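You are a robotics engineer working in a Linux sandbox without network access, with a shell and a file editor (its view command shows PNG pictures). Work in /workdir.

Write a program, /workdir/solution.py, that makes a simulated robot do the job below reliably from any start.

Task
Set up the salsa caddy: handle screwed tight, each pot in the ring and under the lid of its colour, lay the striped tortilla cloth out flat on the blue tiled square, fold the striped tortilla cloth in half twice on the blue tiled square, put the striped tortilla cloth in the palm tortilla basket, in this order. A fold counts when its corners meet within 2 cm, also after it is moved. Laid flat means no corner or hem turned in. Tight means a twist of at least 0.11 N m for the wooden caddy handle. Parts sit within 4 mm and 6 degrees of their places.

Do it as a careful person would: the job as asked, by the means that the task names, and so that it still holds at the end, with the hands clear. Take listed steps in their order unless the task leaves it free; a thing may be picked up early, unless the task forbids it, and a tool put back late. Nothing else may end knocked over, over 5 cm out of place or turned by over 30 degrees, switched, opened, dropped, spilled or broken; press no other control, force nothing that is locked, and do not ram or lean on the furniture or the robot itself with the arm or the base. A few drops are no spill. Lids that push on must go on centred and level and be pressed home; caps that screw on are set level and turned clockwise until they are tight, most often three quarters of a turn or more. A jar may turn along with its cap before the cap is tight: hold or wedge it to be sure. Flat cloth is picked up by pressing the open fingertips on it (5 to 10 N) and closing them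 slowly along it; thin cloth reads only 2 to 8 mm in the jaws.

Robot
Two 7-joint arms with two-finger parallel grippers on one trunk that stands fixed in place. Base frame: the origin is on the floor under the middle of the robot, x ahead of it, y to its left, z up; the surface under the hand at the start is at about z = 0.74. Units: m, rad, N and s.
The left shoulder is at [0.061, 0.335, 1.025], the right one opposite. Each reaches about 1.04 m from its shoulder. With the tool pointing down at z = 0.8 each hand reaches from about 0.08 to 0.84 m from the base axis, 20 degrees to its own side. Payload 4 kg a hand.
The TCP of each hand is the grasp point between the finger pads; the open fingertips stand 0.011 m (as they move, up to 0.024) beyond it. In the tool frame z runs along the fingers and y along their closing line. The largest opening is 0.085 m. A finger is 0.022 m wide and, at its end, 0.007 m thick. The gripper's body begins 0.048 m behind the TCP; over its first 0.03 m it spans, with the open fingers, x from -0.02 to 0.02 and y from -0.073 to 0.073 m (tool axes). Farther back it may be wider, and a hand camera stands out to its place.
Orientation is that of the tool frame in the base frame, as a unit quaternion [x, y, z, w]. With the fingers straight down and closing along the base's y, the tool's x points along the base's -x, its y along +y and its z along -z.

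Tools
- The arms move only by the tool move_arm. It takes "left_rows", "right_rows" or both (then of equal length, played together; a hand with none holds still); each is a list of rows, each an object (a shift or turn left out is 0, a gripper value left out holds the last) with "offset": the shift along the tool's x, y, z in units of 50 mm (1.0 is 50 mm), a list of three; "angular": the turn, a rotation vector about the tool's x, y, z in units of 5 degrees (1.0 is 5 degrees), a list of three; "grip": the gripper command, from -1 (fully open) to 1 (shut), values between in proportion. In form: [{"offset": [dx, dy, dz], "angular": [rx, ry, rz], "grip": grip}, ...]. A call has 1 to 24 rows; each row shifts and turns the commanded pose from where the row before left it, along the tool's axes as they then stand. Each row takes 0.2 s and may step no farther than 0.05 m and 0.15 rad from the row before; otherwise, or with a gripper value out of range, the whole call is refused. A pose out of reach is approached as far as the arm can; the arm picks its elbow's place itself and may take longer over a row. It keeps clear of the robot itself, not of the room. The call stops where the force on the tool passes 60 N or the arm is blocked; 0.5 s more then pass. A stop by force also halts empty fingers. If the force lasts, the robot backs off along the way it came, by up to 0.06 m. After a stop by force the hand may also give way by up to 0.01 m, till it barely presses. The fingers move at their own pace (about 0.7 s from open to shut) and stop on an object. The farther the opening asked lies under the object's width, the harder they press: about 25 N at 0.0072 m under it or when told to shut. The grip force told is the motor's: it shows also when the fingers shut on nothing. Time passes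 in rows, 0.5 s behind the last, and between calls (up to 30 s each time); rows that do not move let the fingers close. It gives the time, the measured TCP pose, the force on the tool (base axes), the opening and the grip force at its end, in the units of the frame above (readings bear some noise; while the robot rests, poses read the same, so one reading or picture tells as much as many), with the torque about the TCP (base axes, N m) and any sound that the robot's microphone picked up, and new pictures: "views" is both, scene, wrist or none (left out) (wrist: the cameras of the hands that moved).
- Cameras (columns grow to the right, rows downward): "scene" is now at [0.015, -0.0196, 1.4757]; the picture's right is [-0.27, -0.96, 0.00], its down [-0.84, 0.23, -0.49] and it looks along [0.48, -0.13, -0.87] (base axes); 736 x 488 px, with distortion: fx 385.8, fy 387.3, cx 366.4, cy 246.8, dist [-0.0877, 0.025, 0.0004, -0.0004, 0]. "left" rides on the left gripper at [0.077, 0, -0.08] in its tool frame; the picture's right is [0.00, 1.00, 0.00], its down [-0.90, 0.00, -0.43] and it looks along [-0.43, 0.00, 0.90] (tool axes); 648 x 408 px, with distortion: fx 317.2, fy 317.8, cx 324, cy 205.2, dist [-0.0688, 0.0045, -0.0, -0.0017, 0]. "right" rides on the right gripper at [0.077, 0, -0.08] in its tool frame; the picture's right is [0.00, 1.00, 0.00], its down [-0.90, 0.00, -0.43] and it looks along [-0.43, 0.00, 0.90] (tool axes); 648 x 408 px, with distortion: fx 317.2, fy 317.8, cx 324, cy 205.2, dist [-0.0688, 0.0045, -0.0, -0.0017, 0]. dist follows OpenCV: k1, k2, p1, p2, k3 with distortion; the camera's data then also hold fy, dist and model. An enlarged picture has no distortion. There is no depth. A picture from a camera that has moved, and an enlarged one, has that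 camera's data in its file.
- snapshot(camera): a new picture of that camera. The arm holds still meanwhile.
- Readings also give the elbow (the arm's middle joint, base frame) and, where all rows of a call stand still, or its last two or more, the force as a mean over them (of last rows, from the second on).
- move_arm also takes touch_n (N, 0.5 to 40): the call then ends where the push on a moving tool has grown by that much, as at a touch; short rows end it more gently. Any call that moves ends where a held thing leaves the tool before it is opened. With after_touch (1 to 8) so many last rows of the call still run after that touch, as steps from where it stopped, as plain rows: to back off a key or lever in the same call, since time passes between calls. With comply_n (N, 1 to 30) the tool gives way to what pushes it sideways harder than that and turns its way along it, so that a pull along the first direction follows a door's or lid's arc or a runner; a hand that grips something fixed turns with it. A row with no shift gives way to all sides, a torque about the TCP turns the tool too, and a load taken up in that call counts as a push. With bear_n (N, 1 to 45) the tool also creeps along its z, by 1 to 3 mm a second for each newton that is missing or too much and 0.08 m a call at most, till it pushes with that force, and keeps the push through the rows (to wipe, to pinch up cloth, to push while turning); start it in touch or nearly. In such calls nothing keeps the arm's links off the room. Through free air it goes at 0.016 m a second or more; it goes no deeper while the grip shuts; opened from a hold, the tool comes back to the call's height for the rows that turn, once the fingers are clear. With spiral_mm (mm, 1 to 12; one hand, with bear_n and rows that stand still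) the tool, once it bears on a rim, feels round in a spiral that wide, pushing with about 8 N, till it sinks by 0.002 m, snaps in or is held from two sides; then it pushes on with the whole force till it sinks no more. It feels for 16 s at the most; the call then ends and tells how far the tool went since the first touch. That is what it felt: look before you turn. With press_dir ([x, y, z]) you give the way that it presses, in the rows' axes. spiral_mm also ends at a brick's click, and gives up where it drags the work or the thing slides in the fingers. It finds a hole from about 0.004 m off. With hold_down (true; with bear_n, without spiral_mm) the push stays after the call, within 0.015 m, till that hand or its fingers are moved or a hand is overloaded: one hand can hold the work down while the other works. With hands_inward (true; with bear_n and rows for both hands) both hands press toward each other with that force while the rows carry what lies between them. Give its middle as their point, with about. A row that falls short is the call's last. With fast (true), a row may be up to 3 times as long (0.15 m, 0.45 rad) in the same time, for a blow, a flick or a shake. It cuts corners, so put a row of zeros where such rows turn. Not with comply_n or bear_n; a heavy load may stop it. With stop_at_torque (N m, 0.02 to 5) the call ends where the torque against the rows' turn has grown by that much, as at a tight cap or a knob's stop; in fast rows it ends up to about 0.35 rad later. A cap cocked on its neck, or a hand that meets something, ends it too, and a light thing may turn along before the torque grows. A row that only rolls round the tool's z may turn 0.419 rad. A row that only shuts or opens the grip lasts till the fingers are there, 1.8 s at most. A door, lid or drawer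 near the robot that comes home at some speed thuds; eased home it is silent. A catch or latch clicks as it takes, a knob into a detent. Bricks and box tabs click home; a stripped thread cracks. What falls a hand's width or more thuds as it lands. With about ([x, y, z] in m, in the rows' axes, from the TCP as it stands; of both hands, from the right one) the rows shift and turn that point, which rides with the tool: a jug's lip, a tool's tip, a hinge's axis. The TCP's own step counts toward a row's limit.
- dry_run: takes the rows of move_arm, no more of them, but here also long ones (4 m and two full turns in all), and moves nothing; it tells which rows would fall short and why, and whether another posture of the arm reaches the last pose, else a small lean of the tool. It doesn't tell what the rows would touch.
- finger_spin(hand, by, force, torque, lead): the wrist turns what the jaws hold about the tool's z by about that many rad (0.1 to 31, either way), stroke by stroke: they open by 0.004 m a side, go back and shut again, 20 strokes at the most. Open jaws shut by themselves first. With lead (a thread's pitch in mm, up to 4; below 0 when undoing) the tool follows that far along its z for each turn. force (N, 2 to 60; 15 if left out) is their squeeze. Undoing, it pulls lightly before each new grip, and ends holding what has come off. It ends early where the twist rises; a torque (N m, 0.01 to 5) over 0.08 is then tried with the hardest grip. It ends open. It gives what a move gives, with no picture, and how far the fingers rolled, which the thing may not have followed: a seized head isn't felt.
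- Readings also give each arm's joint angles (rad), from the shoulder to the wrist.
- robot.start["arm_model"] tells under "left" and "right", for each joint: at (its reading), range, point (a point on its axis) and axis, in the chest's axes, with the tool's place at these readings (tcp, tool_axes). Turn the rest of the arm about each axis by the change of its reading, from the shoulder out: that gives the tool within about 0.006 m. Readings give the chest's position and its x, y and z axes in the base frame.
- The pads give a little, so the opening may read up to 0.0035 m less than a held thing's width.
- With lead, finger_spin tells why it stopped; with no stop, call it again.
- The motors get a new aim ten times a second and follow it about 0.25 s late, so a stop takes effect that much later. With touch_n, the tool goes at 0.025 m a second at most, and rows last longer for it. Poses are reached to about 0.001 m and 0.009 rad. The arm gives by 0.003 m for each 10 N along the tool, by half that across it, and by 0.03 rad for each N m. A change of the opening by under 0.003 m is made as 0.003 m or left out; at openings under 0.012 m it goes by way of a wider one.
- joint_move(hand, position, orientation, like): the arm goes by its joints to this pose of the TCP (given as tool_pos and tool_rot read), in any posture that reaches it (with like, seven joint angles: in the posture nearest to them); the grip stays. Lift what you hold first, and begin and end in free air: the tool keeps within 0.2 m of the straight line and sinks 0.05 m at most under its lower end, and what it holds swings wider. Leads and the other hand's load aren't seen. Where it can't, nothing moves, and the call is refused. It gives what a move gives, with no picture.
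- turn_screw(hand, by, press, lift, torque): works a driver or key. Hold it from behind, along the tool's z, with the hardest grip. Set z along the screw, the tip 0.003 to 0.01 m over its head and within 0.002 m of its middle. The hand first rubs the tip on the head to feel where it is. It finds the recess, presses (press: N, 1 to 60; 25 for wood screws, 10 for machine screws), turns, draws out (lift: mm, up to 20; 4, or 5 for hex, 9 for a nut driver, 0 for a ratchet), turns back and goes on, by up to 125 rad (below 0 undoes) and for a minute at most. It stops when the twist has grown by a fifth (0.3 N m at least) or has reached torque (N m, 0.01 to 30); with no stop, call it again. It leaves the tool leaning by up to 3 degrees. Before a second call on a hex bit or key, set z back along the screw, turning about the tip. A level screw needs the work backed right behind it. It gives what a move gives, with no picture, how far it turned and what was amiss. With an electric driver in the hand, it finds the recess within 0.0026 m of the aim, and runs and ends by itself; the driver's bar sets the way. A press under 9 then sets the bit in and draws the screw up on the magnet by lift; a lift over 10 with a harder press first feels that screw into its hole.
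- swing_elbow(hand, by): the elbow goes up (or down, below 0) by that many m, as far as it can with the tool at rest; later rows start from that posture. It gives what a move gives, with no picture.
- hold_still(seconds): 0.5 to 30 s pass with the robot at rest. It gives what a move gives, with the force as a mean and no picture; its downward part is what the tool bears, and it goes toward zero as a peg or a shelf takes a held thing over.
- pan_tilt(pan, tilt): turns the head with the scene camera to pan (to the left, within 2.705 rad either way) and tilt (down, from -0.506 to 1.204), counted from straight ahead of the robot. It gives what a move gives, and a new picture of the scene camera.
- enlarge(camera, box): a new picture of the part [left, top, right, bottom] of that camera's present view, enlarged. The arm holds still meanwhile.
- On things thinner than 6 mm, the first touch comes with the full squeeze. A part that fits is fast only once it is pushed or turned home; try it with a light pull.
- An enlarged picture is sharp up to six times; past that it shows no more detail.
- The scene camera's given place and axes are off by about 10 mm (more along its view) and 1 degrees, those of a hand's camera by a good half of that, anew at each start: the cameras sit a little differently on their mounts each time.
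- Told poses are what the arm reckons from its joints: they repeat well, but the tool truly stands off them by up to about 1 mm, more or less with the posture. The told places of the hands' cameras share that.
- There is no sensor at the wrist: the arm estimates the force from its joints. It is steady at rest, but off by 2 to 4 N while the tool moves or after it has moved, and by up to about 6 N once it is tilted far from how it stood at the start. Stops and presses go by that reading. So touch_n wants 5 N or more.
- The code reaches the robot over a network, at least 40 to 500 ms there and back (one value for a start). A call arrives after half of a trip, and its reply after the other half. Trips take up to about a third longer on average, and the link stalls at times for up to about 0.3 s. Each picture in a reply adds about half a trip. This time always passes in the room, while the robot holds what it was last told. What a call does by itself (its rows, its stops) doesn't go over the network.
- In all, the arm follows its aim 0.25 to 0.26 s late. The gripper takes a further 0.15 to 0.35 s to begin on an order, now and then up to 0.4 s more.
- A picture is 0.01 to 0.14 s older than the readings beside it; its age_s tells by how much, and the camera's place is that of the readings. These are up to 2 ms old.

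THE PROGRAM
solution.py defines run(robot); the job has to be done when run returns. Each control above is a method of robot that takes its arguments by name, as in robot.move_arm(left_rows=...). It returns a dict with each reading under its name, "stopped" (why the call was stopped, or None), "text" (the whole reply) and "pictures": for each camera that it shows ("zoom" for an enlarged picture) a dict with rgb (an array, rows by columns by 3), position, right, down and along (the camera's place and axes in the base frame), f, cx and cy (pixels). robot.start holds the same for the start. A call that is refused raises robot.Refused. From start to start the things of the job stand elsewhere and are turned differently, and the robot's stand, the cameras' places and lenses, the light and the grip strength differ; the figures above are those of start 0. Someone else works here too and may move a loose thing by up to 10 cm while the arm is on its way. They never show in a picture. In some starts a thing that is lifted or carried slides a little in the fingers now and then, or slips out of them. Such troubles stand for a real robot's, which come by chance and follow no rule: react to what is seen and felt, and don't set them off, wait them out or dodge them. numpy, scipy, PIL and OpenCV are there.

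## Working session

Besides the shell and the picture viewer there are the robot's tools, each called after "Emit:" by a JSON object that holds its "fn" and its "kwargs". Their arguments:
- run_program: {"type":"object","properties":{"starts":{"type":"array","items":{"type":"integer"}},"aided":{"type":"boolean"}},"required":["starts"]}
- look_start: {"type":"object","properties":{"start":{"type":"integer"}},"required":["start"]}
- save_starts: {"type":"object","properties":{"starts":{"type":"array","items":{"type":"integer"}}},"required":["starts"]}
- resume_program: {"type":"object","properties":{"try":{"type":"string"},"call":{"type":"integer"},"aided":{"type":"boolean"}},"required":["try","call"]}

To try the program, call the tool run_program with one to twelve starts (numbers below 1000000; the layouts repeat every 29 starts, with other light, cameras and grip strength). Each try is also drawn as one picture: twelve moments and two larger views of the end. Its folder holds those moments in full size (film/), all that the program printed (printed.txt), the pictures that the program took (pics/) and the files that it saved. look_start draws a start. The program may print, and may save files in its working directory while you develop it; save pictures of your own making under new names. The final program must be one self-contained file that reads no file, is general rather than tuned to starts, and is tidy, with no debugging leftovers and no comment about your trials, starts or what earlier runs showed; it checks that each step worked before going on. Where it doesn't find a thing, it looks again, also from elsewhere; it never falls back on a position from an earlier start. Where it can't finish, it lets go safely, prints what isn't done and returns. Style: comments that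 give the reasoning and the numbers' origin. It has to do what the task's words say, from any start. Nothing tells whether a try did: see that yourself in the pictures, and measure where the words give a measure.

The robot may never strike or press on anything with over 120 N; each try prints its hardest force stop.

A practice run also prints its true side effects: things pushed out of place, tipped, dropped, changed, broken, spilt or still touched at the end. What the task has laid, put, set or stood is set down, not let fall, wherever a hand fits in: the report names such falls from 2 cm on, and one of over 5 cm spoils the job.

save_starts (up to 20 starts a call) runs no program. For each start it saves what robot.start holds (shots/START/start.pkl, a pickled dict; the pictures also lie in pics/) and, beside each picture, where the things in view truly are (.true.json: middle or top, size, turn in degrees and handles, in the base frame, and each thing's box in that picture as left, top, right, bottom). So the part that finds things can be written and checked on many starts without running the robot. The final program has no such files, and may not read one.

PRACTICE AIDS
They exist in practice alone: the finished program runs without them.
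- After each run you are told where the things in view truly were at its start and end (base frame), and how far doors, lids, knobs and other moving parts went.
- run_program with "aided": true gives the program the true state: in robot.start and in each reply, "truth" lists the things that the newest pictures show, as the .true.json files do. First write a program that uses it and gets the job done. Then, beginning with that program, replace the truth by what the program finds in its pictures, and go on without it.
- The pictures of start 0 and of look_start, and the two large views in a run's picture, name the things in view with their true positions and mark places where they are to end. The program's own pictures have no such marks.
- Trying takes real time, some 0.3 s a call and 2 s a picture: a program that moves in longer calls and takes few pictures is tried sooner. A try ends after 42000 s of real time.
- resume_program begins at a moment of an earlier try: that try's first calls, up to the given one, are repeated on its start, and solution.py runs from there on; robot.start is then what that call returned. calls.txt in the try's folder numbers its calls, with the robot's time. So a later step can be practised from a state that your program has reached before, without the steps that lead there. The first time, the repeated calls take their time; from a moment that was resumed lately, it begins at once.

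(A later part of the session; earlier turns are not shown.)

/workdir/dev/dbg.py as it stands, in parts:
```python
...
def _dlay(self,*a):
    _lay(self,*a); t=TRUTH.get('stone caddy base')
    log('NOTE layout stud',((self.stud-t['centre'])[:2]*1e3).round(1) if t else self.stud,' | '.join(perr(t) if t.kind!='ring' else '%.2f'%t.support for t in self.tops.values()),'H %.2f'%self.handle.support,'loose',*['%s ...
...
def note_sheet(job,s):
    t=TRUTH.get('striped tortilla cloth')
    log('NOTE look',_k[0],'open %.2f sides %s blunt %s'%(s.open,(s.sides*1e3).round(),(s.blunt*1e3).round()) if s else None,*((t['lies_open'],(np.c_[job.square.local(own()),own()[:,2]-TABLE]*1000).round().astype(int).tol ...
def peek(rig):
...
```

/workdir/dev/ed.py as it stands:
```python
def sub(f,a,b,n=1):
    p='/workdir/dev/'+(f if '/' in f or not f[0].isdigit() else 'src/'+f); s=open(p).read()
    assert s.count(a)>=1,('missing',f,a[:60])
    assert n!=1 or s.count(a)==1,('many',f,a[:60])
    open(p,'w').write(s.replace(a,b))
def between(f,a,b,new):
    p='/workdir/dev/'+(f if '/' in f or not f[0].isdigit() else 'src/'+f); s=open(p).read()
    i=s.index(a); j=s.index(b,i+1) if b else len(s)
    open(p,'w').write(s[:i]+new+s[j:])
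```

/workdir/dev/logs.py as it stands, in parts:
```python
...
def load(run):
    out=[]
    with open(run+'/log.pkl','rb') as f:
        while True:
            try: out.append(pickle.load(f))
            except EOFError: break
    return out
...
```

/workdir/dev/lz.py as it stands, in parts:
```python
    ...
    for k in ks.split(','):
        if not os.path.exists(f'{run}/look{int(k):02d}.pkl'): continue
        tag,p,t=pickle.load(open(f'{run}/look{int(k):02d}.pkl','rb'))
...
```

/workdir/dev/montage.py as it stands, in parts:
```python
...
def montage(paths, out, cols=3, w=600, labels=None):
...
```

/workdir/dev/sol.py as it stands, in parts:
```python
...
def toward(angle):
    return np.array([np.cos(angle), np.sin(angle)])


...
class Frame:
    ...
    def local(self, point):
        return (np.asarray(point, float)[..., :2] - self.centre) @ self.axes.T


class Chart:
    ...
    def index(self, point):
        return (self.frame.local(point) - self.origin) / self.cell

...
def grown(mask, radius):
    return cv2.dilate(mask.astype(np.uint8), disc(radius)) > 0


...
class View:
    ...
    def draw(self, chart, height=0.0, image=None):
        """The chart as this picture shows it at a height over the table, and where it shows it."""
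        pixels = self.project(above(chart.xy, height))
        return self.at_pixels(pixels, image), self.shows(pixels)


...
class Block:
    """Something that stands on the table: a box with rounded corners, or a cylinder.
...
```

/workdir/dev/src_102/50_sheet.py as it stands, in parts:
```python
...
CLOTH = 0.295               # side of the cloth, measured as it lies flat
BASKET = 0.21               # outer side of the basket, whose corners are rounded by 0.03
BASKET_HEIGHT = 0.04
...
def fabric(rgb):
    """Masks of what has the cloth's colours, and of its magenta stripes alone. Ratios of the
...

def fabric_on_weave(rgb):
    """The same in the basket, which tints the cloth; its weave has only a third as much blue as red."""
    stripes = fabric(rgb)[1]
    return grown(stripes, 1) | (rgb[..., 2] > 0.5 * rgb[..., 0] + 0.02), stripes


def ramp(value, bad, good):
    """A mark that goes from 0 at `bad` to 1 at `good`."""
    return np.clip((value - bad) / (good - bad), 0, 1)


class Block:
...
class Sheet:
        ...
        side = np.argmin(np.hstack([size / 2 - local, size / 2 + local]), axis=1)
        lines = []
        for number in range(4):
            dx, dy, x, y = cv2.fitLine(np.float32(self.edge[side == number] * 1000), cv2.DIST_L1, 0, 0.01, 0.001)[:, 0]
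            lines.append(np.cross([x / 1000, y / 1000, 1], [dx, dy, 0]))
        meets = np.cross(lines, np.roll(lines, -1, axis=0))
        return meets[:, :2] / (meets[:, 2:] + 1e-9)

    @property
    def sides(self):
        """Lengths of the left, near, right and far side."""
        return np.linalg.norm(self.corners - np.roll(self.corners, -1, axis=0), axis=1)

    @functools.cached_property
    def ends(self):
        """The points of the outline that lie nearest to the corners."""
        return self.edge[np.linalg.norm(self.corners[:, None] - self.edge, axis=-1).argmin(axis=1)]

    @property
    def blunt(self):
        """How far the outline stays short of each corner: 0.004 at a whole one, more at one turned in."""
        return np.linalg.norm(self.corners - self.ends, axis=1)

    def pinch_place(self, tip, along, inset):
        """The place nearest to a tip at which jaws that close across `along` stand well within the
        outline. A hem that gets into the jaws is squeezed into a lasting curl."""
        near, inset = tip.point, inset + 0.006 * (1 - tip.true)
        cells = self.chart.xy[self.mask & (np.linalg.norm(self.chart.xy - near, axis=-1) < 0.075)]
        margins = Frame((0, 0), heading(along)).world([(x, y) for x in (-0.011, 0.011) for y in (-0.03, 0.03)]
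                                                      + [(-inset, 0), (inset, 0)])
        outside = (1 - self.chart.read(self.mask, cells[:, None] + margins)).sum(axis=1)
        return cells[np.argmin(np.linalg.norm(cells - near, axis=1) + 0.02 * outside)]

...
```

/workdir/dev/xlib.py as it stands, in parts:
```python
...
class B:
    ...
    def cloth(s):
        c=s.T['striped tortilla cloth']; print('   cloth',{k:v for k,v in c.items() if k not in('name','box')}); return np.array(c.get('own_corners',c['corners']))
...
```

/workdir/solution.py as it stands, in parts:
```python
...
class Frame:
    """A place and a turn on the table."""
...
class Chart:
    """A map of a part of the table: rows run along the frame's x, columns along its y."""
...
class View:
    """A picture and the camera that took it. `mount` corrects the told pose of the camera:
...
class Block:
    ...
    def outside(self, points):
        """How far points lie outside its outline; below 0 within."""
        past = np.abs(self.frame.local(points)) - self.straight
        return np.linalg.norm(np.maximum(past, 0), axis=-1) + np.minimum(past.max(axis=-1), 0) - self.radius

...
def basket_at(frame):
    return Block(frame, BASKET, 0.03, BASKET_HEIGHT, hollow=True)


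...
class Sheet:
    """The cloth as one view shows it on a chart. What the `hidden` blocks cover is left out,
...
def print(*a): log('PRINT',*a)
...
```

View /workdir/view/a.png

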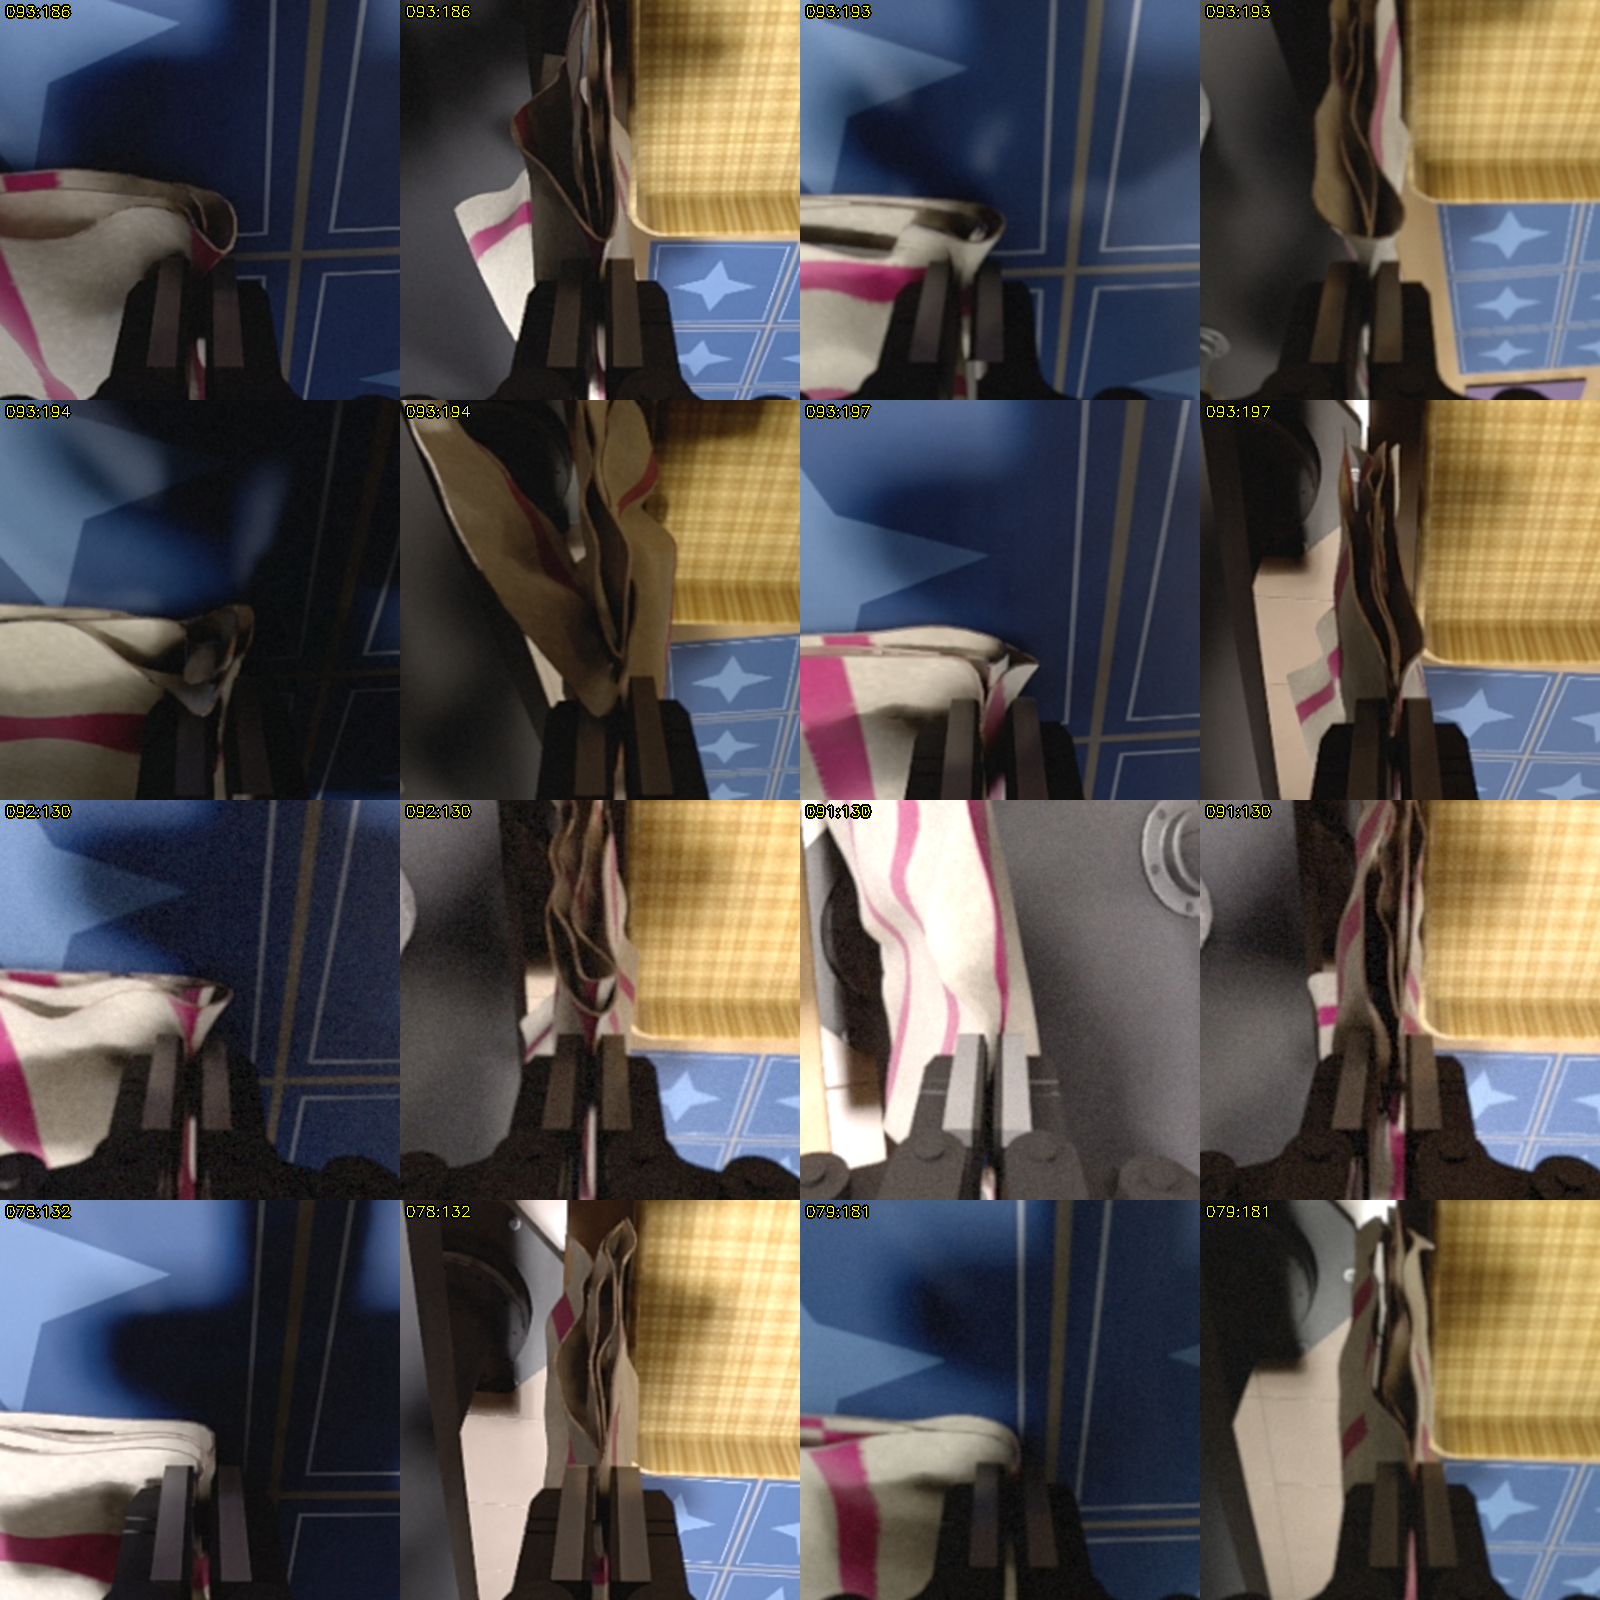

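```bash
cd /workdir/dev; sed -n '/^def pinch/,/^def check_hold/p' ../runs/098_start130/solution.py | sed -n '4,16p'; cat looks.py | head -20; cat > bk.py <<'E'
from looks import *
for f in sorted(glob.glob('/workdir/runs/*/look*.pkl')):
    if int(f.split('/')[3][:3])<60: continue
    tag,p,t=pickle.load(open(f,'rb'))
    if tag!='*' or t is None: continue
    run=os.path.dirname(f); c,y,m,T=pickle.load(open(run+'/cal.pkl','rb'))
    b=T['palm tortilla basket']; fr=Frame(b['centre'],np.radians((b['turn']+45)%90-45) if 'turn' in b else 0)
    v=View(p,'left',m['left'])
    try: s=Sheet(v,Chart(fr,(-.14,.14),(-.14,.14),.0015),(),.01,fabric_on_weave)
    except Trouble: continue
    o=np.array(t['own_corners'])
    print(f[14:-4],'gap %3d'%(1e3*np.linalg.norm(o[:,None]-o,axis=2).max()),'%.3f'%s.open,(s.sides*1e3).round(),(s.blunt*1e3).round(),'%.0f'%(1e3*basket_at(fr).outside(s.edge).max()))
E
python3 bk.py
```

```text
    hands = list(goals)
    press(rig, hands, force)
    goals = level_with(rig, goals)
    for _ in range(3):
        width = max(rig.opening(hand) for hand in hands)
        try:
            rig.move(Leg(goals, opening=(width, 0), rows=width / 0.0041 + 0.1),
                     Leg(dict.fromkeys(hands), rows=5), bear_n=force)       # the squeeze lags by up to a second
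            break
        except Slipped:     # a heap that gives way between the fingers is reported so too
            pass
    note("pinch", [rig.opening(hand) for hand in hands], [rig.state[hand + "_finger_force"] for hand in hands])
    return min(rig.opening(hand) for hand in hands) > HELD
from common import *
def tile(run,f,size=300):
    c,y,m,T=pickle.load(open(run+'/cal.pkl','rb')); sq=Frame(c,y)
    tag,p,t=pickle.load(open(f,'rb')); v=View(p,'scene',m['scene'])
    if tag.startswith('*'):
        im=p['rgb'][:,:,::-1]; w=im.shape[0]; x=(im.shape[1]-w)//2; return cv2.resize(im[:,x:x+w],(size,size),interpolation=cv2.INTER_AREA),tag
    ch=Chart(sq,(-.24,.26),(-.22,.28),.5/size); im=np.ascontiguousarray(np.clip(v.draw(ch,.003)[0]*180,0,255).astype(np.uint8)[:,:,::-1])
    for q in (t or {}).get('own_corners',()): cv2.circle(im,tuple(int(round(a)) for a in ch.index(q)[::-1]),3,(0,220,0),1)
    return np.ascontiguousarray(im[::-1,::-1]),tag
if __name__=='__main__':
    cols,size,which=int(sys.argv[1]),int(sys.argv[2]),sys.argv[3]; ims=[];L=[]
    for r in sys.argv[4:]:
      for run in sorted(glob.glob('/workdir/runs/'+r)):
        for f in sorted(glob.glob(run+'/look*.pkl')):
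            im,tag=tile(run,f,size)
            if which=='all' or (which=='flat' and not tag.startswith('*')) or any(tag.startswith(w) for w in which.split(',')): ims.append(im); L.append(run.split('start')[-1]+':'+f[-6:-4]+tag)
    montage(ims,'../view/a.png',cols,size,L)
066_start100/look10 gap   8 0.257 [149. 151. 147. 146.] [1. 5. 1. 4.] -25
066_start90/look13 gap   9 0.247 [146. 146. 145. 146.] [ 1.  2. 14.  3.] -7
066_start91/look22 gap  77 0.275 [182. 167. 148. 140.] [ 4. 42.  8.  2.] -9
066_start97/look13 gap  15 0.258 [148. 148. 149. 149.] [3. 4. 2. 3.] -22
066_start99/look10 gap   5 0.260 [149. 149. 149. 149.] [1. 3. 2. 3.] -23
078_start132/look04 gap  11 0.280 [149. 158. 150. 164.] [15.  7.  1.  5.] -13
079_start181/look21 gap   5 0.248 [146. 150. 145. 141.] [2. 4. 3. 2.] -23
085_start130/look04 gap  73 0.293 [187. 166. 153. 148.] [ 5. 37.  8.  4.] -4
086_start130/look04 gap 259 0.576 [219. 257. 261. 220.] [12.  1. 33.  9.] 52
091_start130/look05 gap  40 0.278 [157. 175. 146. 150.] [ 9. 27.  3.  3.] -14
092_start130/look06 gap  12 0.256 [149. 154. 146. 142.] [3. 4. 3. 5.] -13
093_start186/look10 gap  29 0.258 [152. 152. 147. 145.] [5. 9. 2. 6.] -20
093_start193/look12 gap   9 0.251 [147. 151. 144. 145.] [4. 2. 9. 3.] -16
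093_start194/look15 gap  45 0.250 [147. 146. 151. 145.] [ 5. 13.  5.  5.] -2
093_start197/look11 gap  24 0.248 [148. 157. 137. 142.] [ 2. 13.  3.  1.] -13
103_start130/look06 gap  73 0.279 [184. 159. 142. 147.] [ 8. 37.  2.  1.] -4
```

```bash
cd /workdir/dev; cat > bv.py <<'E'
from looks import *
ims=[];L=[]
for a in sys.argv[1:]:
    r,s,k=a.split(':'); run=f'/workdir/runs/{r}_start{s}'
    tag,p,t=pickle.load(open(f'{run}/look{int(k):02d}.pkl','rb')); c,y,m,T=pickle.load(open(run+'/cal.pkl','rb'))
    b=T['palm tortilla basket']; fr=Frame(b['centre'],np.radians((b['turn']+45)%90-45) if 'turn' in b else 0)
    v=View(p,'left',m['left']); ch=Chart(fr,(-.14,.14),(-.14,.14),.0007)
    im=np.ascontiguousarray(np.clip(v.draw(ch,.01)[0]*170,0,255).astype(np.uint8)[:,:,::-1])
    s=Sheet(v,Chart(fr,(-.14,.14),(-.14,.14),.0015),(),.01,fabric_on_weave)
    cv2.polylines(im,[np.int32(ch.index(s.edge)[:,::-1])],True,(0,255,0),1)
    for q in t['own_corners']: cv2.circle(im,tuple(int(round(a)) for a in ch.index(q)[::-1]),2,(255,0,0),1)
    ims.append(np.ascontiguousarray(im[:400,:400][::-1,::-1])); L.append(a)
montage(ims,'../view/a.png',4,400,L)
E
python3 bv.py 078:132:4 066:90:13 093:193:12 093:186:10 093:194:15 093:197:11 066:97:13 092:130:6; python3 -c "
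import pickle;print(pickle.load(open('/workdir/runs/078_start132/cal.pkl','rb'))[3]['palm tortilla basket'])"
```

```text
{'name': 'palm tortilla basket', 'centre': [0.393, 0.397, 0.76], 'size': [0.21, 0.21, 0.04], 'yaw': -87.0, 'tilt': 0, 'foot_top_z': [0.74, 0.78]}
```

View /workdir/view/a.png

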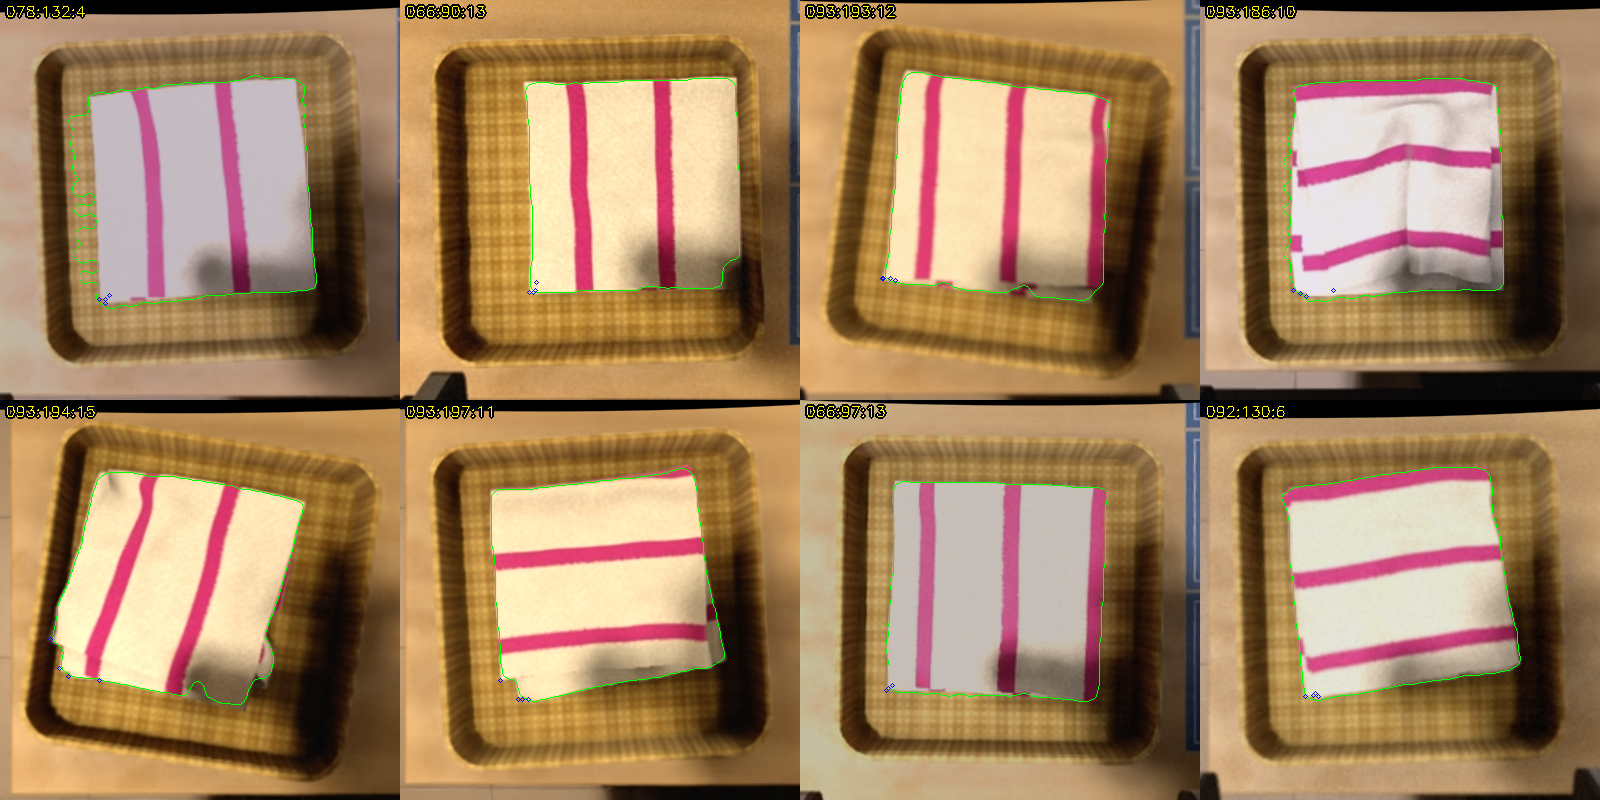

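```bash
cd /workdir/dev; cat src/00_head.py | sed -n '1,150p'
```

```text
"""Set up the salsa caddy, then spread, fold and put away the tortilla cloth."""
import contextlib
import functools
import itertools

import cv2
import numpy as np
from scipy import ndimage
from scipy.optimize import least_squares
from scipy.spatial.transform import Rotation

cv2.setNumThreads(1)

TABLE = 0.74                # height of the work top, from the task
UP = np.array([0.0, 0.0, 1.0])
HANDS = ("left", "right")
SIDE = {"left": 1, "right": -1}


class Trouble(Exception):
    """A step did not work; the message says what was seen or felt."""


class Slipped(Trouble):
    """What a hand held has left it."""


class FellShort(Trouble):
    """An arm did not get all the way to a pose."""


# ---------------------------------------------------------------- geometry

def unit(v):
    v = np.asarray(v, float)
    return v / np.maximum(np.linalg.norm(v, axis=-1, keepdims=True), 1e-12)


def dist(a, b):
    """Distance in the plane of the table."""
    return float(np.hypot(a[0] - b[0], a[1] - b[1]))


def heading(v):
    return float(np.arctan2(v[1], v[0]))


def toward(angle):
    return np.array([np.cos(angle), np.sin(angle)])


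def wrap(angle, period=2 * np.pi):
    return (angle + period / 2) % period - period / 2


def above(xy, height):
    """The point that stands `height` over the table at xy."""
    xy = np.asarray(xy, float)[..., :2]
    return np.concatenate([xy, np.full(xy.shape[:-1] + (1,), TABLE + height)], axis=-1)


def turned(rotvec):
    return Rotation.from_rotvec(rotvec).as_matrix()


def rotvec_of(matrix):
    return Rotation.from_matrix(matrix).as_rotvec()


def swing(a, b):
    """Rotation vector of the shortest turn that takes direction a to b."""
    axis = np.cross(a, b)
    return unit(axis) * np.arctan2(np.linalg.norm(axis), np.dot(a, b))


class Frame:
    """A place and a turn on the table."""

    def __init__(self, centre, yaw=0.0):
        self.centre, self.yaw = np.array(centre[:2], float), float(yaw)
        self.axes = np.array([toward(yaw), toward(yaw + np.pi / 2)])

    def world(self, local):
        return self.centre + np.asarray(local, float) @ self.axes

    def local(self, point):
        return (np.asarray(point, float)[..., :2] - self.centre) @ self.axes.T


class Chart:
    """A map of a part of the table: rows run along the frame's x, columns along its y."""

    def __init__(self, frame, x_range, y_range, cell):
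        self.frame, self.cell = frame, cell
        self.origin = np.array([x_range[0], y_range[0]])
        grid = np.meshgrid(np.arange(*x_range, cell), np.arange(*y_range, cell), indexing="ij")
        self.xy = frame.world(np.stack(grid, axis=-1)).astype(np.float32)

    def point(self, row_col):
        return self.frame.world(self.origin + np.asarray(row_col, float) * self.cell)

    def index(self, point):
        return (self.frame.local(point) - self.origin) / self.cell

    def read(self, layer, points):
        """Values of a layer of this chart at points of the table; 0 outside it."""
        where = np.moveaxis(self.index(points), -1, 0)
        return ndimage.map_coordinates(layer.astype(np.float32, copy=False), where, order=1)


def disc(radius):
    return cv2.getStructuringElement(cv2.MORPH_ELLIPSE, (2 * radius + 1, 2 * radius + 1))


def opened(mask, radius):
    return cv2.morphologyEx(mask.astype(np.uint8), cv2.MORPH_OPEN, disc(radius)) > 0


def closed(mask, radius):
    return cv2.morphologyEx(mask.astype(np.uint8), cv2.MORPH_CLOSE, disc(radius)) > 0


def grown(mask, radius):
    return cv2.dilate(mask.astype(np.uint8), disc(radius)) > 0


def main_blob(mask, weight=None):
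    """The connected part of a mask that holds the most weight (the most cells, if none)."""
    labels, count = ndimage.label(mask)
    if count == 0:
        return mask
    sums = ndimage.sum(mask if weight is None else weight, labels, np.arange(1, count + 1))
    return labels == 1 + np.argmax(sums)


def outline(mask):
    """(row, column) points round the largest blob of a mask."""
    contours, _ = cv2.findContours(mask.astype(np.uint8), cv2.RETR_EXTERNAL, cv2.CHAIN_APPROX_NONE)
    return max(contours, key=cv2.contourArea)[:, 0, ::-1]


def bounding_box(points, near_yaw=0.0):
    """Smallest rectangle round points: its frame (within 45 degrees of near_yaw) and its sides."""
    _, _, angle = cv2.minAreaRect(np.asarray(points * 1000, np.float32))
    frame = Frame((0, 0), near_yaw + wrap(np.radians(angle) - near_yaw, np.pi / 2))
    local = frame.local(points)
    low, high = local.min(axis=0), local.max(axis=0)
    return Frame(frame.world((low + high) / 2), frame.yaw), high - low
```

```bash
cd /workdir/dev; python3 - <<'E'
from ed import *
between('50_sheet.py','def fabric_on_weave','def ramp','''def fabric_on_weave(rgb):
    """The same on a chart of the basket, which tints the cloth. The weave has far less blue than the
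    cloth in any light; Otsu's threshold parts the two."""
    stripes = fabric(rgb)[1]
    red, _, blue = np.moveaxis(cv2.GaussianBlur(rgb, (0, 0), 0.8), -1, 0)
    share = np.uint8(255 * blue / (red + blue + 0.01))
    least, _ = cv2.threshold(share[~grown(stripes, 2)], 0, 1, cv2.THRESH_OTSU)
    return grown(stripes, 1) | (share > least), stripes


''')
sub('50_sheet.py','''    def pinch_place(self''','''    @property
    def straight(self):
        """How well the stripes keep to straight lines at their true spacing: 0.94 if they do, less
        by 0.08 if they stray by 4 mm."""
        across = toward(np.radians(np.arange(0, 180, 0.5)))
        return np.abs(np.exp(2j * np.pi / STRIPE_PITCH * self.chart.xy[self.stripes] @ across).mean(axis=0)).max()

    def pinch_place(self''')
sub('50_sheet.py','BASKET = 0.21 ','STRIPE_PITCH = CLOTH / 5\nBASKET = 0.21 ')
E
sed -i "s/np.radians((b\['turn'\]+45)%90-45) if 'turn' in b else 0/np.radians((b['yaw']+45)%90-45)/; s/Chart(fr,(-.14,.14),(-.14,.14),.0015)/Chart(fr,(-.105,.105),(-.105,.105),.001)/" bk.py bv.py; sed -i "s/'%.3f'%s.open,/'%.3f'%s.open,'str %.3f'%s.straight,/" bk.py; python3 build.py dbg.py; python3 bk.py;  python3 bv.py 078:132:4 066:90:13 093:193:12 093:186:10 093:194:15 093:197:11 066:97:13 092:130:6 066:100:10 066:99:10 079:181:21 091:130:5
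```

```text
066_start100/look10 gap   8 0.260 str 0.943 [149. 152. 149. 148.] [1. 4. 1. 2.] -24
066_start90/look13 gap   9 0.251 str 0.943 [147. 148. 147. 148.] [ 1.  1. 13.  3.] -6
066_start91/look22 gap  77 0.284 str 0.915 [180. 173. 152. 139.] [ 4. 36.  4.  0.] -3
066_start97/look13 gap  15 0.256 str 0.955 [147. 148. 149. 148.] [2. 2. 2. 3.] -23
066_start99/look10 gap   5 0.259 str 0.945 [148. 150. 149. 148.] [1. 2. 0. 3.] -24
078_start132/look04 gap  11 0.256 str 0.938 [146. 152. 150. 146.] [3. 3. 2. 4.] -23
079_start181/look21 gap   5 0.253 str 0.952 [147. 152. 147. 143.] [2. 4. 2. 1.] -23
085_start130/look04 gap  73 0.288 str 0.791 [190. 164. 149. 148.] [ 5. 41.  5.  4.] -5
086_start130/look04 gap 259 0.292 str 0.467 [190. 137. 209. 146.] [21. 14. 18.  0.] 12
091_start130/look05 gap  40 0.273 str 0.808 [157. 175. 146. 148.] [ 9. 26.  2.  3.] -13
092_start130/look06 gap  12 0.254 str 0.948 [149. 154. 146. 143.] [3. 4. 3. 5.] -13
093_start186/look10 gap  29 0.251 str 0.829 [150. 151. 147. 143.] [3. 7. 1. 6.] -21
093_start193/look12 gap   9 0.254 str 0.953 [149. 151. 145. 148.] [4. 2. 6. 3.] -22
093_start194/look15 gap  45 0.258 str 0.939 [148. 153. 154. 146.] [ 4. 13.  8.  4.] -5
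093_start197/look11 gap  24 0.251 str 0.934 [150. 158. 139. 144.] [ 3. 13.  2.  2.] -17
103_start130/look06 gap  73 0.276 str 0.845 [180. 158. 141. 147.] [ 8. 33.  1.  1.] -5
```

View /workdir/view/a.png

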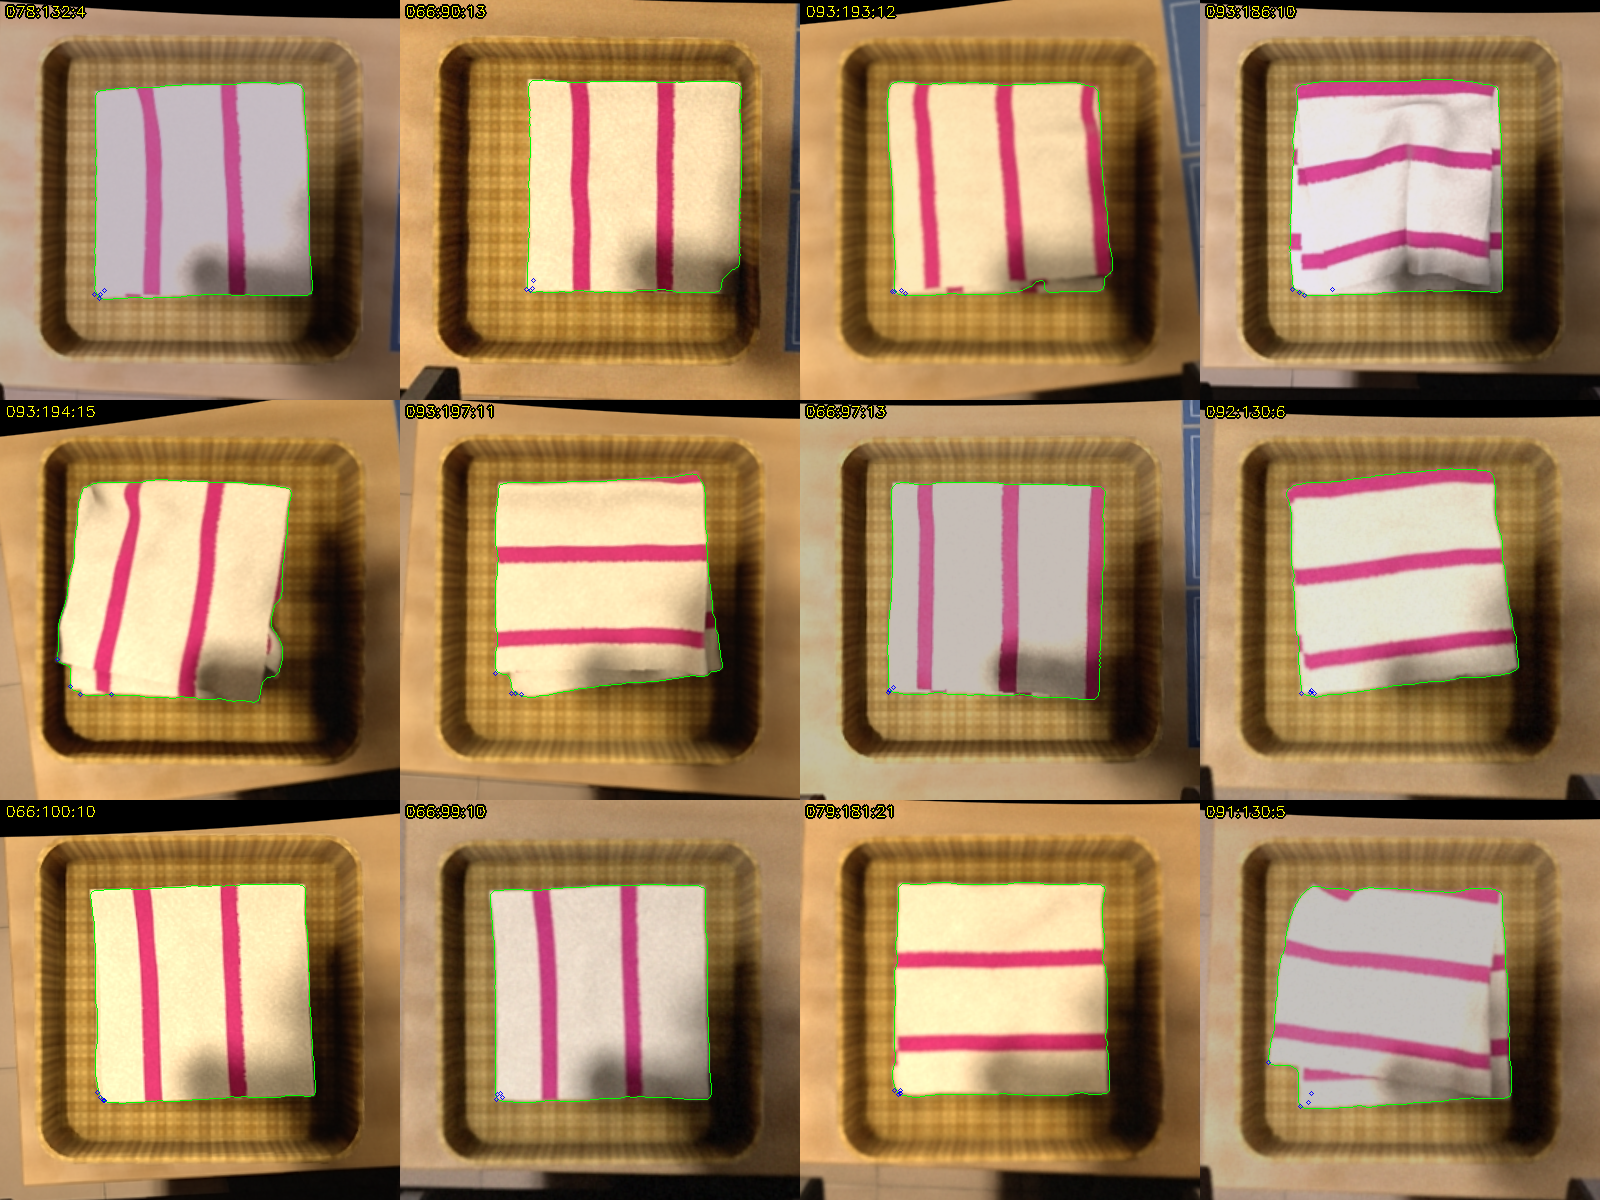

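```bash
cd /workdir/dev; cat > fk.py <<'E'
from looks import *
out=[]; first=int(sys.argv[1])
for f in sorted(glob.glob('/workdir/runs/*/look*.pkl')):
    if int(f.split('/')[3][:3])<first: continue
    tag,p,t=pickle.load(open(f,'rb'))
    if tag=='*' or t is None: continue
    o=np.array(t['own_corners']); D=1e3*np.linalg.norm(o[:,None]-o,axis=2)
    g1=min(max(D[0,1],D[2,3]),max(D[0,3],D[1,2]))
    k=2 if .22<t['lies_open']<.3 and D.max()<60 else 1 if .46<t['lies_open']<.56 and g1<50 else 0
    if not k: continue
    run=os.path.dirname(f); c,y,m,T=pickle.load(open(run+'/cal.pkl','rb')); sq=Frame(c,y)
    if sq.local(t['centre'])[1]>.2: continue
    v=View(p,'scene',m['scene'])
    try: s=Sheet(v,Chart(sq,(-.21,.25),(-.25,.3),.0015),[Block(Frame(T['stone caddy base']['centre']),.196,.098,.065)])
    except Trouble: continue
    g=D.max() if k==2 else g1
    out.append((k,g,'%d gap %3d %.3f str %.2f %s %s %s'%(k,g,s.open,s.straight,(s.sides*1e3).round().astype(int),(s.blunt*1e3).round().astype(int),f[14:-4].replace('_start',':').replace('/look',':'))))
seen=set()
for k,g,l in sorted(out):
    if (k,round(g),l.split(':')[-2]) not in seen: print(l)
    seen.add((k,round(g),l.split(':')[-2]))
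E
python3 fk.py 66
```

```text
1 gap   3 0.492 str 0.93 [292 144 289 147] [6 4 2 2] 093:186:07
1 gap   4 0.483 str 0.93 [290 144 280 148] [7 6 6 2] 093:193:09
1 gap   5 0.496 str 0.94 [295 143 294 146] [2 4 4 0] 066:90:10
1 gap   5 0.496 str 0.94 [297 144 291 144] [5 4 3 4] 066:99:07
1 gap   5 0.495 str 0.93 [295 145 289 147] [5 5 2 3] 103:130:03
1 gap   5 0.500 str 0.93 [297 145 293 145] [5 4 4 1] 066:110:12
1 gap   5 0.484 str 0.88 [288 143 286 146] [5 4 2 0] 092:130:03
1 gap   5 0.494 str 0.93 [294 145 293 144] [4 4 3 1] 093:197:08
1 gap   6 0.499 str 0.94 [294 145 294 147] [4 4 5 1] 066:100:07
1 gap   6 0.496 str 0.95 [295 142 294 148] [5 4 9 4] 093:191:07
1 gap   7 0.500 str 0.93 [295 147 296 143] [4 5 4 2] 066:91:09
1 gap   7 0.499 str 0.94 [295 145 293 145] [1 3 5 1] 079:183:11
1 gap   7 0.499 str 0.94 [297 145 288 147] [3 4 2 0] 101:130:01
1 gap   7 0.501 str 0.94 [296 147 294 145] [6 5 3 0] 093:189:07
1 gap   7 0.506 str 0.93 [297 145 299 148] [3 6 9 3] 073:169:11
1 gap   7 0.498 str 0.94 [296 144 291 148] [4 5 7 3] 093:193:08
1 gap   7 0.500 str 0.94 [145 299 145 292] [0 4 5 2] 090:130:02
1 gap   8 0.509 str 0.92 [302 146 292 149] [6 6 5 2] 093:192:14
1 gap   9 0.502 str 0.93 [147 295 146 292] [1 5 4 1] 087:130:02
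1 gap   9 0.501 str 0.94 [294 145 298 146] [5 6 5 0] 072:125:06
1 gap   9 0.509 str 0.94 [299 147 294 147] [4 5 2 1] 093:187:11
1 gap  10 0.505 str 0.93 [146 298 148 290] [2 6 5 3] 088:130:02
1 gap  10 0.503 str 0.94 [295 147 295 145] [5 4 5 1] 066:91:19
1 gap  10 0.503 str 0.94 [297 145 297 146] [1 7 4 2] 073:132:07
1 gap  11 0.489 str 0.93 [288 149 291 142] [4 5 6 9] 086:130:02
1 gap  11 0.510 str 0.94 [303 147 291 148] [5 7 2 1] 093:196:09
1 gap  11 0.489 str 0.93 [295 146 299 139] [ 4  5  5 10] 073:130:06
1 gap  12 0.498 str 0.93 [297 146 292 146] [7 5 2 2] 093:194:11
1 gap  12 0.491 str 0.76 [148 294 149 280] [1 5 9 1] 088:130:03
1 gap  12 0.498 str 0.93 [293 145 294 146] [7 3 4 3] 073:140:09
1 gap  12 0.503 str 0.94 [296 147 294 145] [4 4 4 1] 066:93:22
1 gap  13 0.501 str 0.94 [294 144 298 146] [3 5 3 2] 066:97:10
1 gap  13 0.499 str 0.94 [295 145 291 147] [2 2 5 3] 079:184:22
1 gap  15 0.503 str 0.94 [302 142 300 144] [ 2 11  4  7] 072:124:08
1 gap  15 0.504 str 0.95 [294 146 301 143] [7 5 3 1] 079:179:09
1 gap  15 0.504 str 0.94 [296 146 294 146] [3 2 4 3] 066:93:12
1 gap  15 0.502 str 0.94 [297 147 293 147] [12  4  4  1] 079:181:18
1 gap  16 0.500 str 0.91 [301 148 286 145] [7 7 2 2] 093:187:12
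1 gap  16 0.480 str 0.79 [286 147 282 144] [8 4 4 6] 066:91:12
1 gap  18 0.504 str 0.89 [301 146 296 145] [ 1 11 10  0] 079:175:12
1 gap  20 0.489 str 0.88 [293 147 284 145] [2 7 2 4] 093:195:11
1 gap  22 0.508 str 0.89 [307 147 290 150] [ 6 15 10  6] 093:192:12
1 gap  23 0.494 str 0.84 [305 138 297 148] [ 3 18  1  6] 066:91:06
1 gap  23 0.500 str 0.91 [296 143 293 149] [5 6 4 1] 079:178:09
1 gap  24 0.499 str 0.92 [301 147 294 143] [15  2  5  4] 066:87:15
1 gap  24 0.493 str 0.93 [292 146 293 144] [5 4 4 0] 072:123:07
1 gap  25 0.499 str 0.89 [293 148 292 147] [2 5 4 2] 093:195:10
1 gap  26 0.495 str 0.92 [299 145 284 147] [10  4  5  4] 079:180:17
1 gap  28 0.508 str 0.92 [297 141 295 153] [6 3 2 1] 079:174:13
1 gap  29 0.495 str 0.92 [307 146 293 139] [ 5 14  4 10] 079:179:22
1 gap  30 0.504 str 0.80 [314 144 302 140] [15 15 14  9] 079:181:15
1 gap  31 0.509 str 0.90 [302 144 291 151] [10  5  4  3] 079:180:06
1 gap  31 0.512 str 0.88 [309 140 298 152] [18  4  5  1] 079:178:18
1 gap  33 0.514 str 0.85 [308 144 293 152] [16  4  5  1] 079:181:08
1 gap  39 0.497 str 0.81 [294 142 305 144] [10 10  6 12] 079:178:12
1 gap  41 0.487 str 0.77 [292 135 285 159] [16  2 14  7] 079:180:09
1 gap  42 0.508 str 0.70 [299 146 304 145] [10  3  7  6] 066:87:21
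1 gap  46 0.465 str 0.80 [155 294 124 299] [10 31  1  6] 066:91:13
2 gap   5 0.258 str 0.94 [150 147 151 145] [1 3 6 2] 093:193:10
2 gap  10 0.256 str 0.93 [153 152 148 140] [3 9 4 3] 093:186:08
2 gap  10 0.255 str 0.93 [152 148 147 144] [4 5 3 3] 103:130:04
2 gap  10 0.254 str 0.94 [154 145 148 144] [4 4 4 5] 093:197:09
2 gap  11 0.259 str 0.92 [152 151 153 141] [2 4 7 4] 092:130:04
2 gap  11 0.262 str 0.94 [151 149 153 147] [4 2 3 5] 078:132:02
2 gap  12 0.260 str 0.94 [153 146 153 144] [2 3 5 4] 066:99:08
2 gap  13 0.264 str 0.94 [153 149 152 147] [4 4 7 3] 066:100:08
2 gap  13 0.265 str 0.93 [151 150 155 148] [6 4 5 5] 066:90:11
2 gap  15 0.258 str 0.93 [147 156 152 143] [6 8 6 8] 073:130:07
2 gap  15 0.257 str 0.94 [146 158 145 146] [5 9 4 4] 073:130:10
2 gap  16 0.261 str 0.94 [161 149 147 144] [4 7 5 8] 102:130:02
2 gap  18 0.262 str 0.94 [154 146 152 145] [3 4 4 4] 066:97:11
2 gap  19 0.261 str 0.93 [156 152 149 142] [2 8 3 2] 093:194:13
2 gap  20 0.272 str 0.92 [150 162 158 144] [ 5  8 11  3] 093:189:08
2 gap  20 0.265 str 0.85 [158 153 148 146] [ 4 15  4  3] 066:93:14
2 gap  21 0.260 str 0.92 [156 148 149 143] [3 5 4 7] 096:130:03
2 gap  22 0.262 str 0.92 [161 156 147 137] [ 4 11  4  1] 093:191:10
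2 gap  22 0.268 str 0.95 [152 157 152 148] [ 3 12  9  6] 076:132:03
2 gap  23 0.271 str 0.95 [155 159 152 145] [ 3 12  9  3] 076:132:02
2 gap  23 0.260 str 0.90 [154 152 153 142] [ 6 11  8  4] 091:130:03
2 gap  24 0.265 str 0.91 [156 156 148 144] [ 3 11  8  2] 099:130:02
2 gap  25 0.273 str 0.94 [160 147 156 148] [5 3 5 3] 066:91:10
2 gap  26 0.261 str 0.72 [158 154 147 144] [ 4 15 17  4] 079:175:13
2 gap  27 0.259 str 0.90 [153 154 150 143] [ 2 11 10  4] 098:130:02
2 gap  27 0.269 str 0.95 [155 156 153 143] [ 3 10  5  4] 066:91:20
2 gap  27 0.271 str 0.84 [159 148 151 152] [5 6 5 8] 079:180:19
2 gap  28 0.259 str 0.93 [153 146 154 143] [2 4 6 2] 079:181:19
2 gap  28 0.276 str 0.89 [170 146 152 149] [ 2 11 12  0] 079:179:11
2 gap  30 0.269 str 0.94 [160 158 149 142] [ 2 11  6  2] 093:187:13
2 gap  31 0.274 str 0.90 [165 168 150 136] [ 3  9 11  6] 093:196:10
2 gap  36 0.268 str 0.94 [154 154 154 147] [ 7 10  3 12] 073:140:10
2 gap  36 0.264 str 0.93 [151 155 151 147] [ 5 12  3 10] 073:140:11
2 gap  38 0.270 str 0.90 [162 164 149 142] [ 1 26  7  3] 079:184:12
2 gap  42 0.262 str 0.88 [155 163 147 138] [ 2 16 11  4] 093:195:13
2 gap  43 0.271 str 0.87 [153 162 155 142] [ 4 11 13  1] 079:174:14
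2 gap  44 0.271 str 0.82 [162 157 148 144] [ 8 11  5  0] 079:180:07
2 gap  44 0.274 str 0.85 [149 179 157 138] [ 4  4 20  9] 087:130:03
2 gap  52 0.270 str 0.91 [162 156 152 142] [ 5 16  4  9] 073:132:08
```

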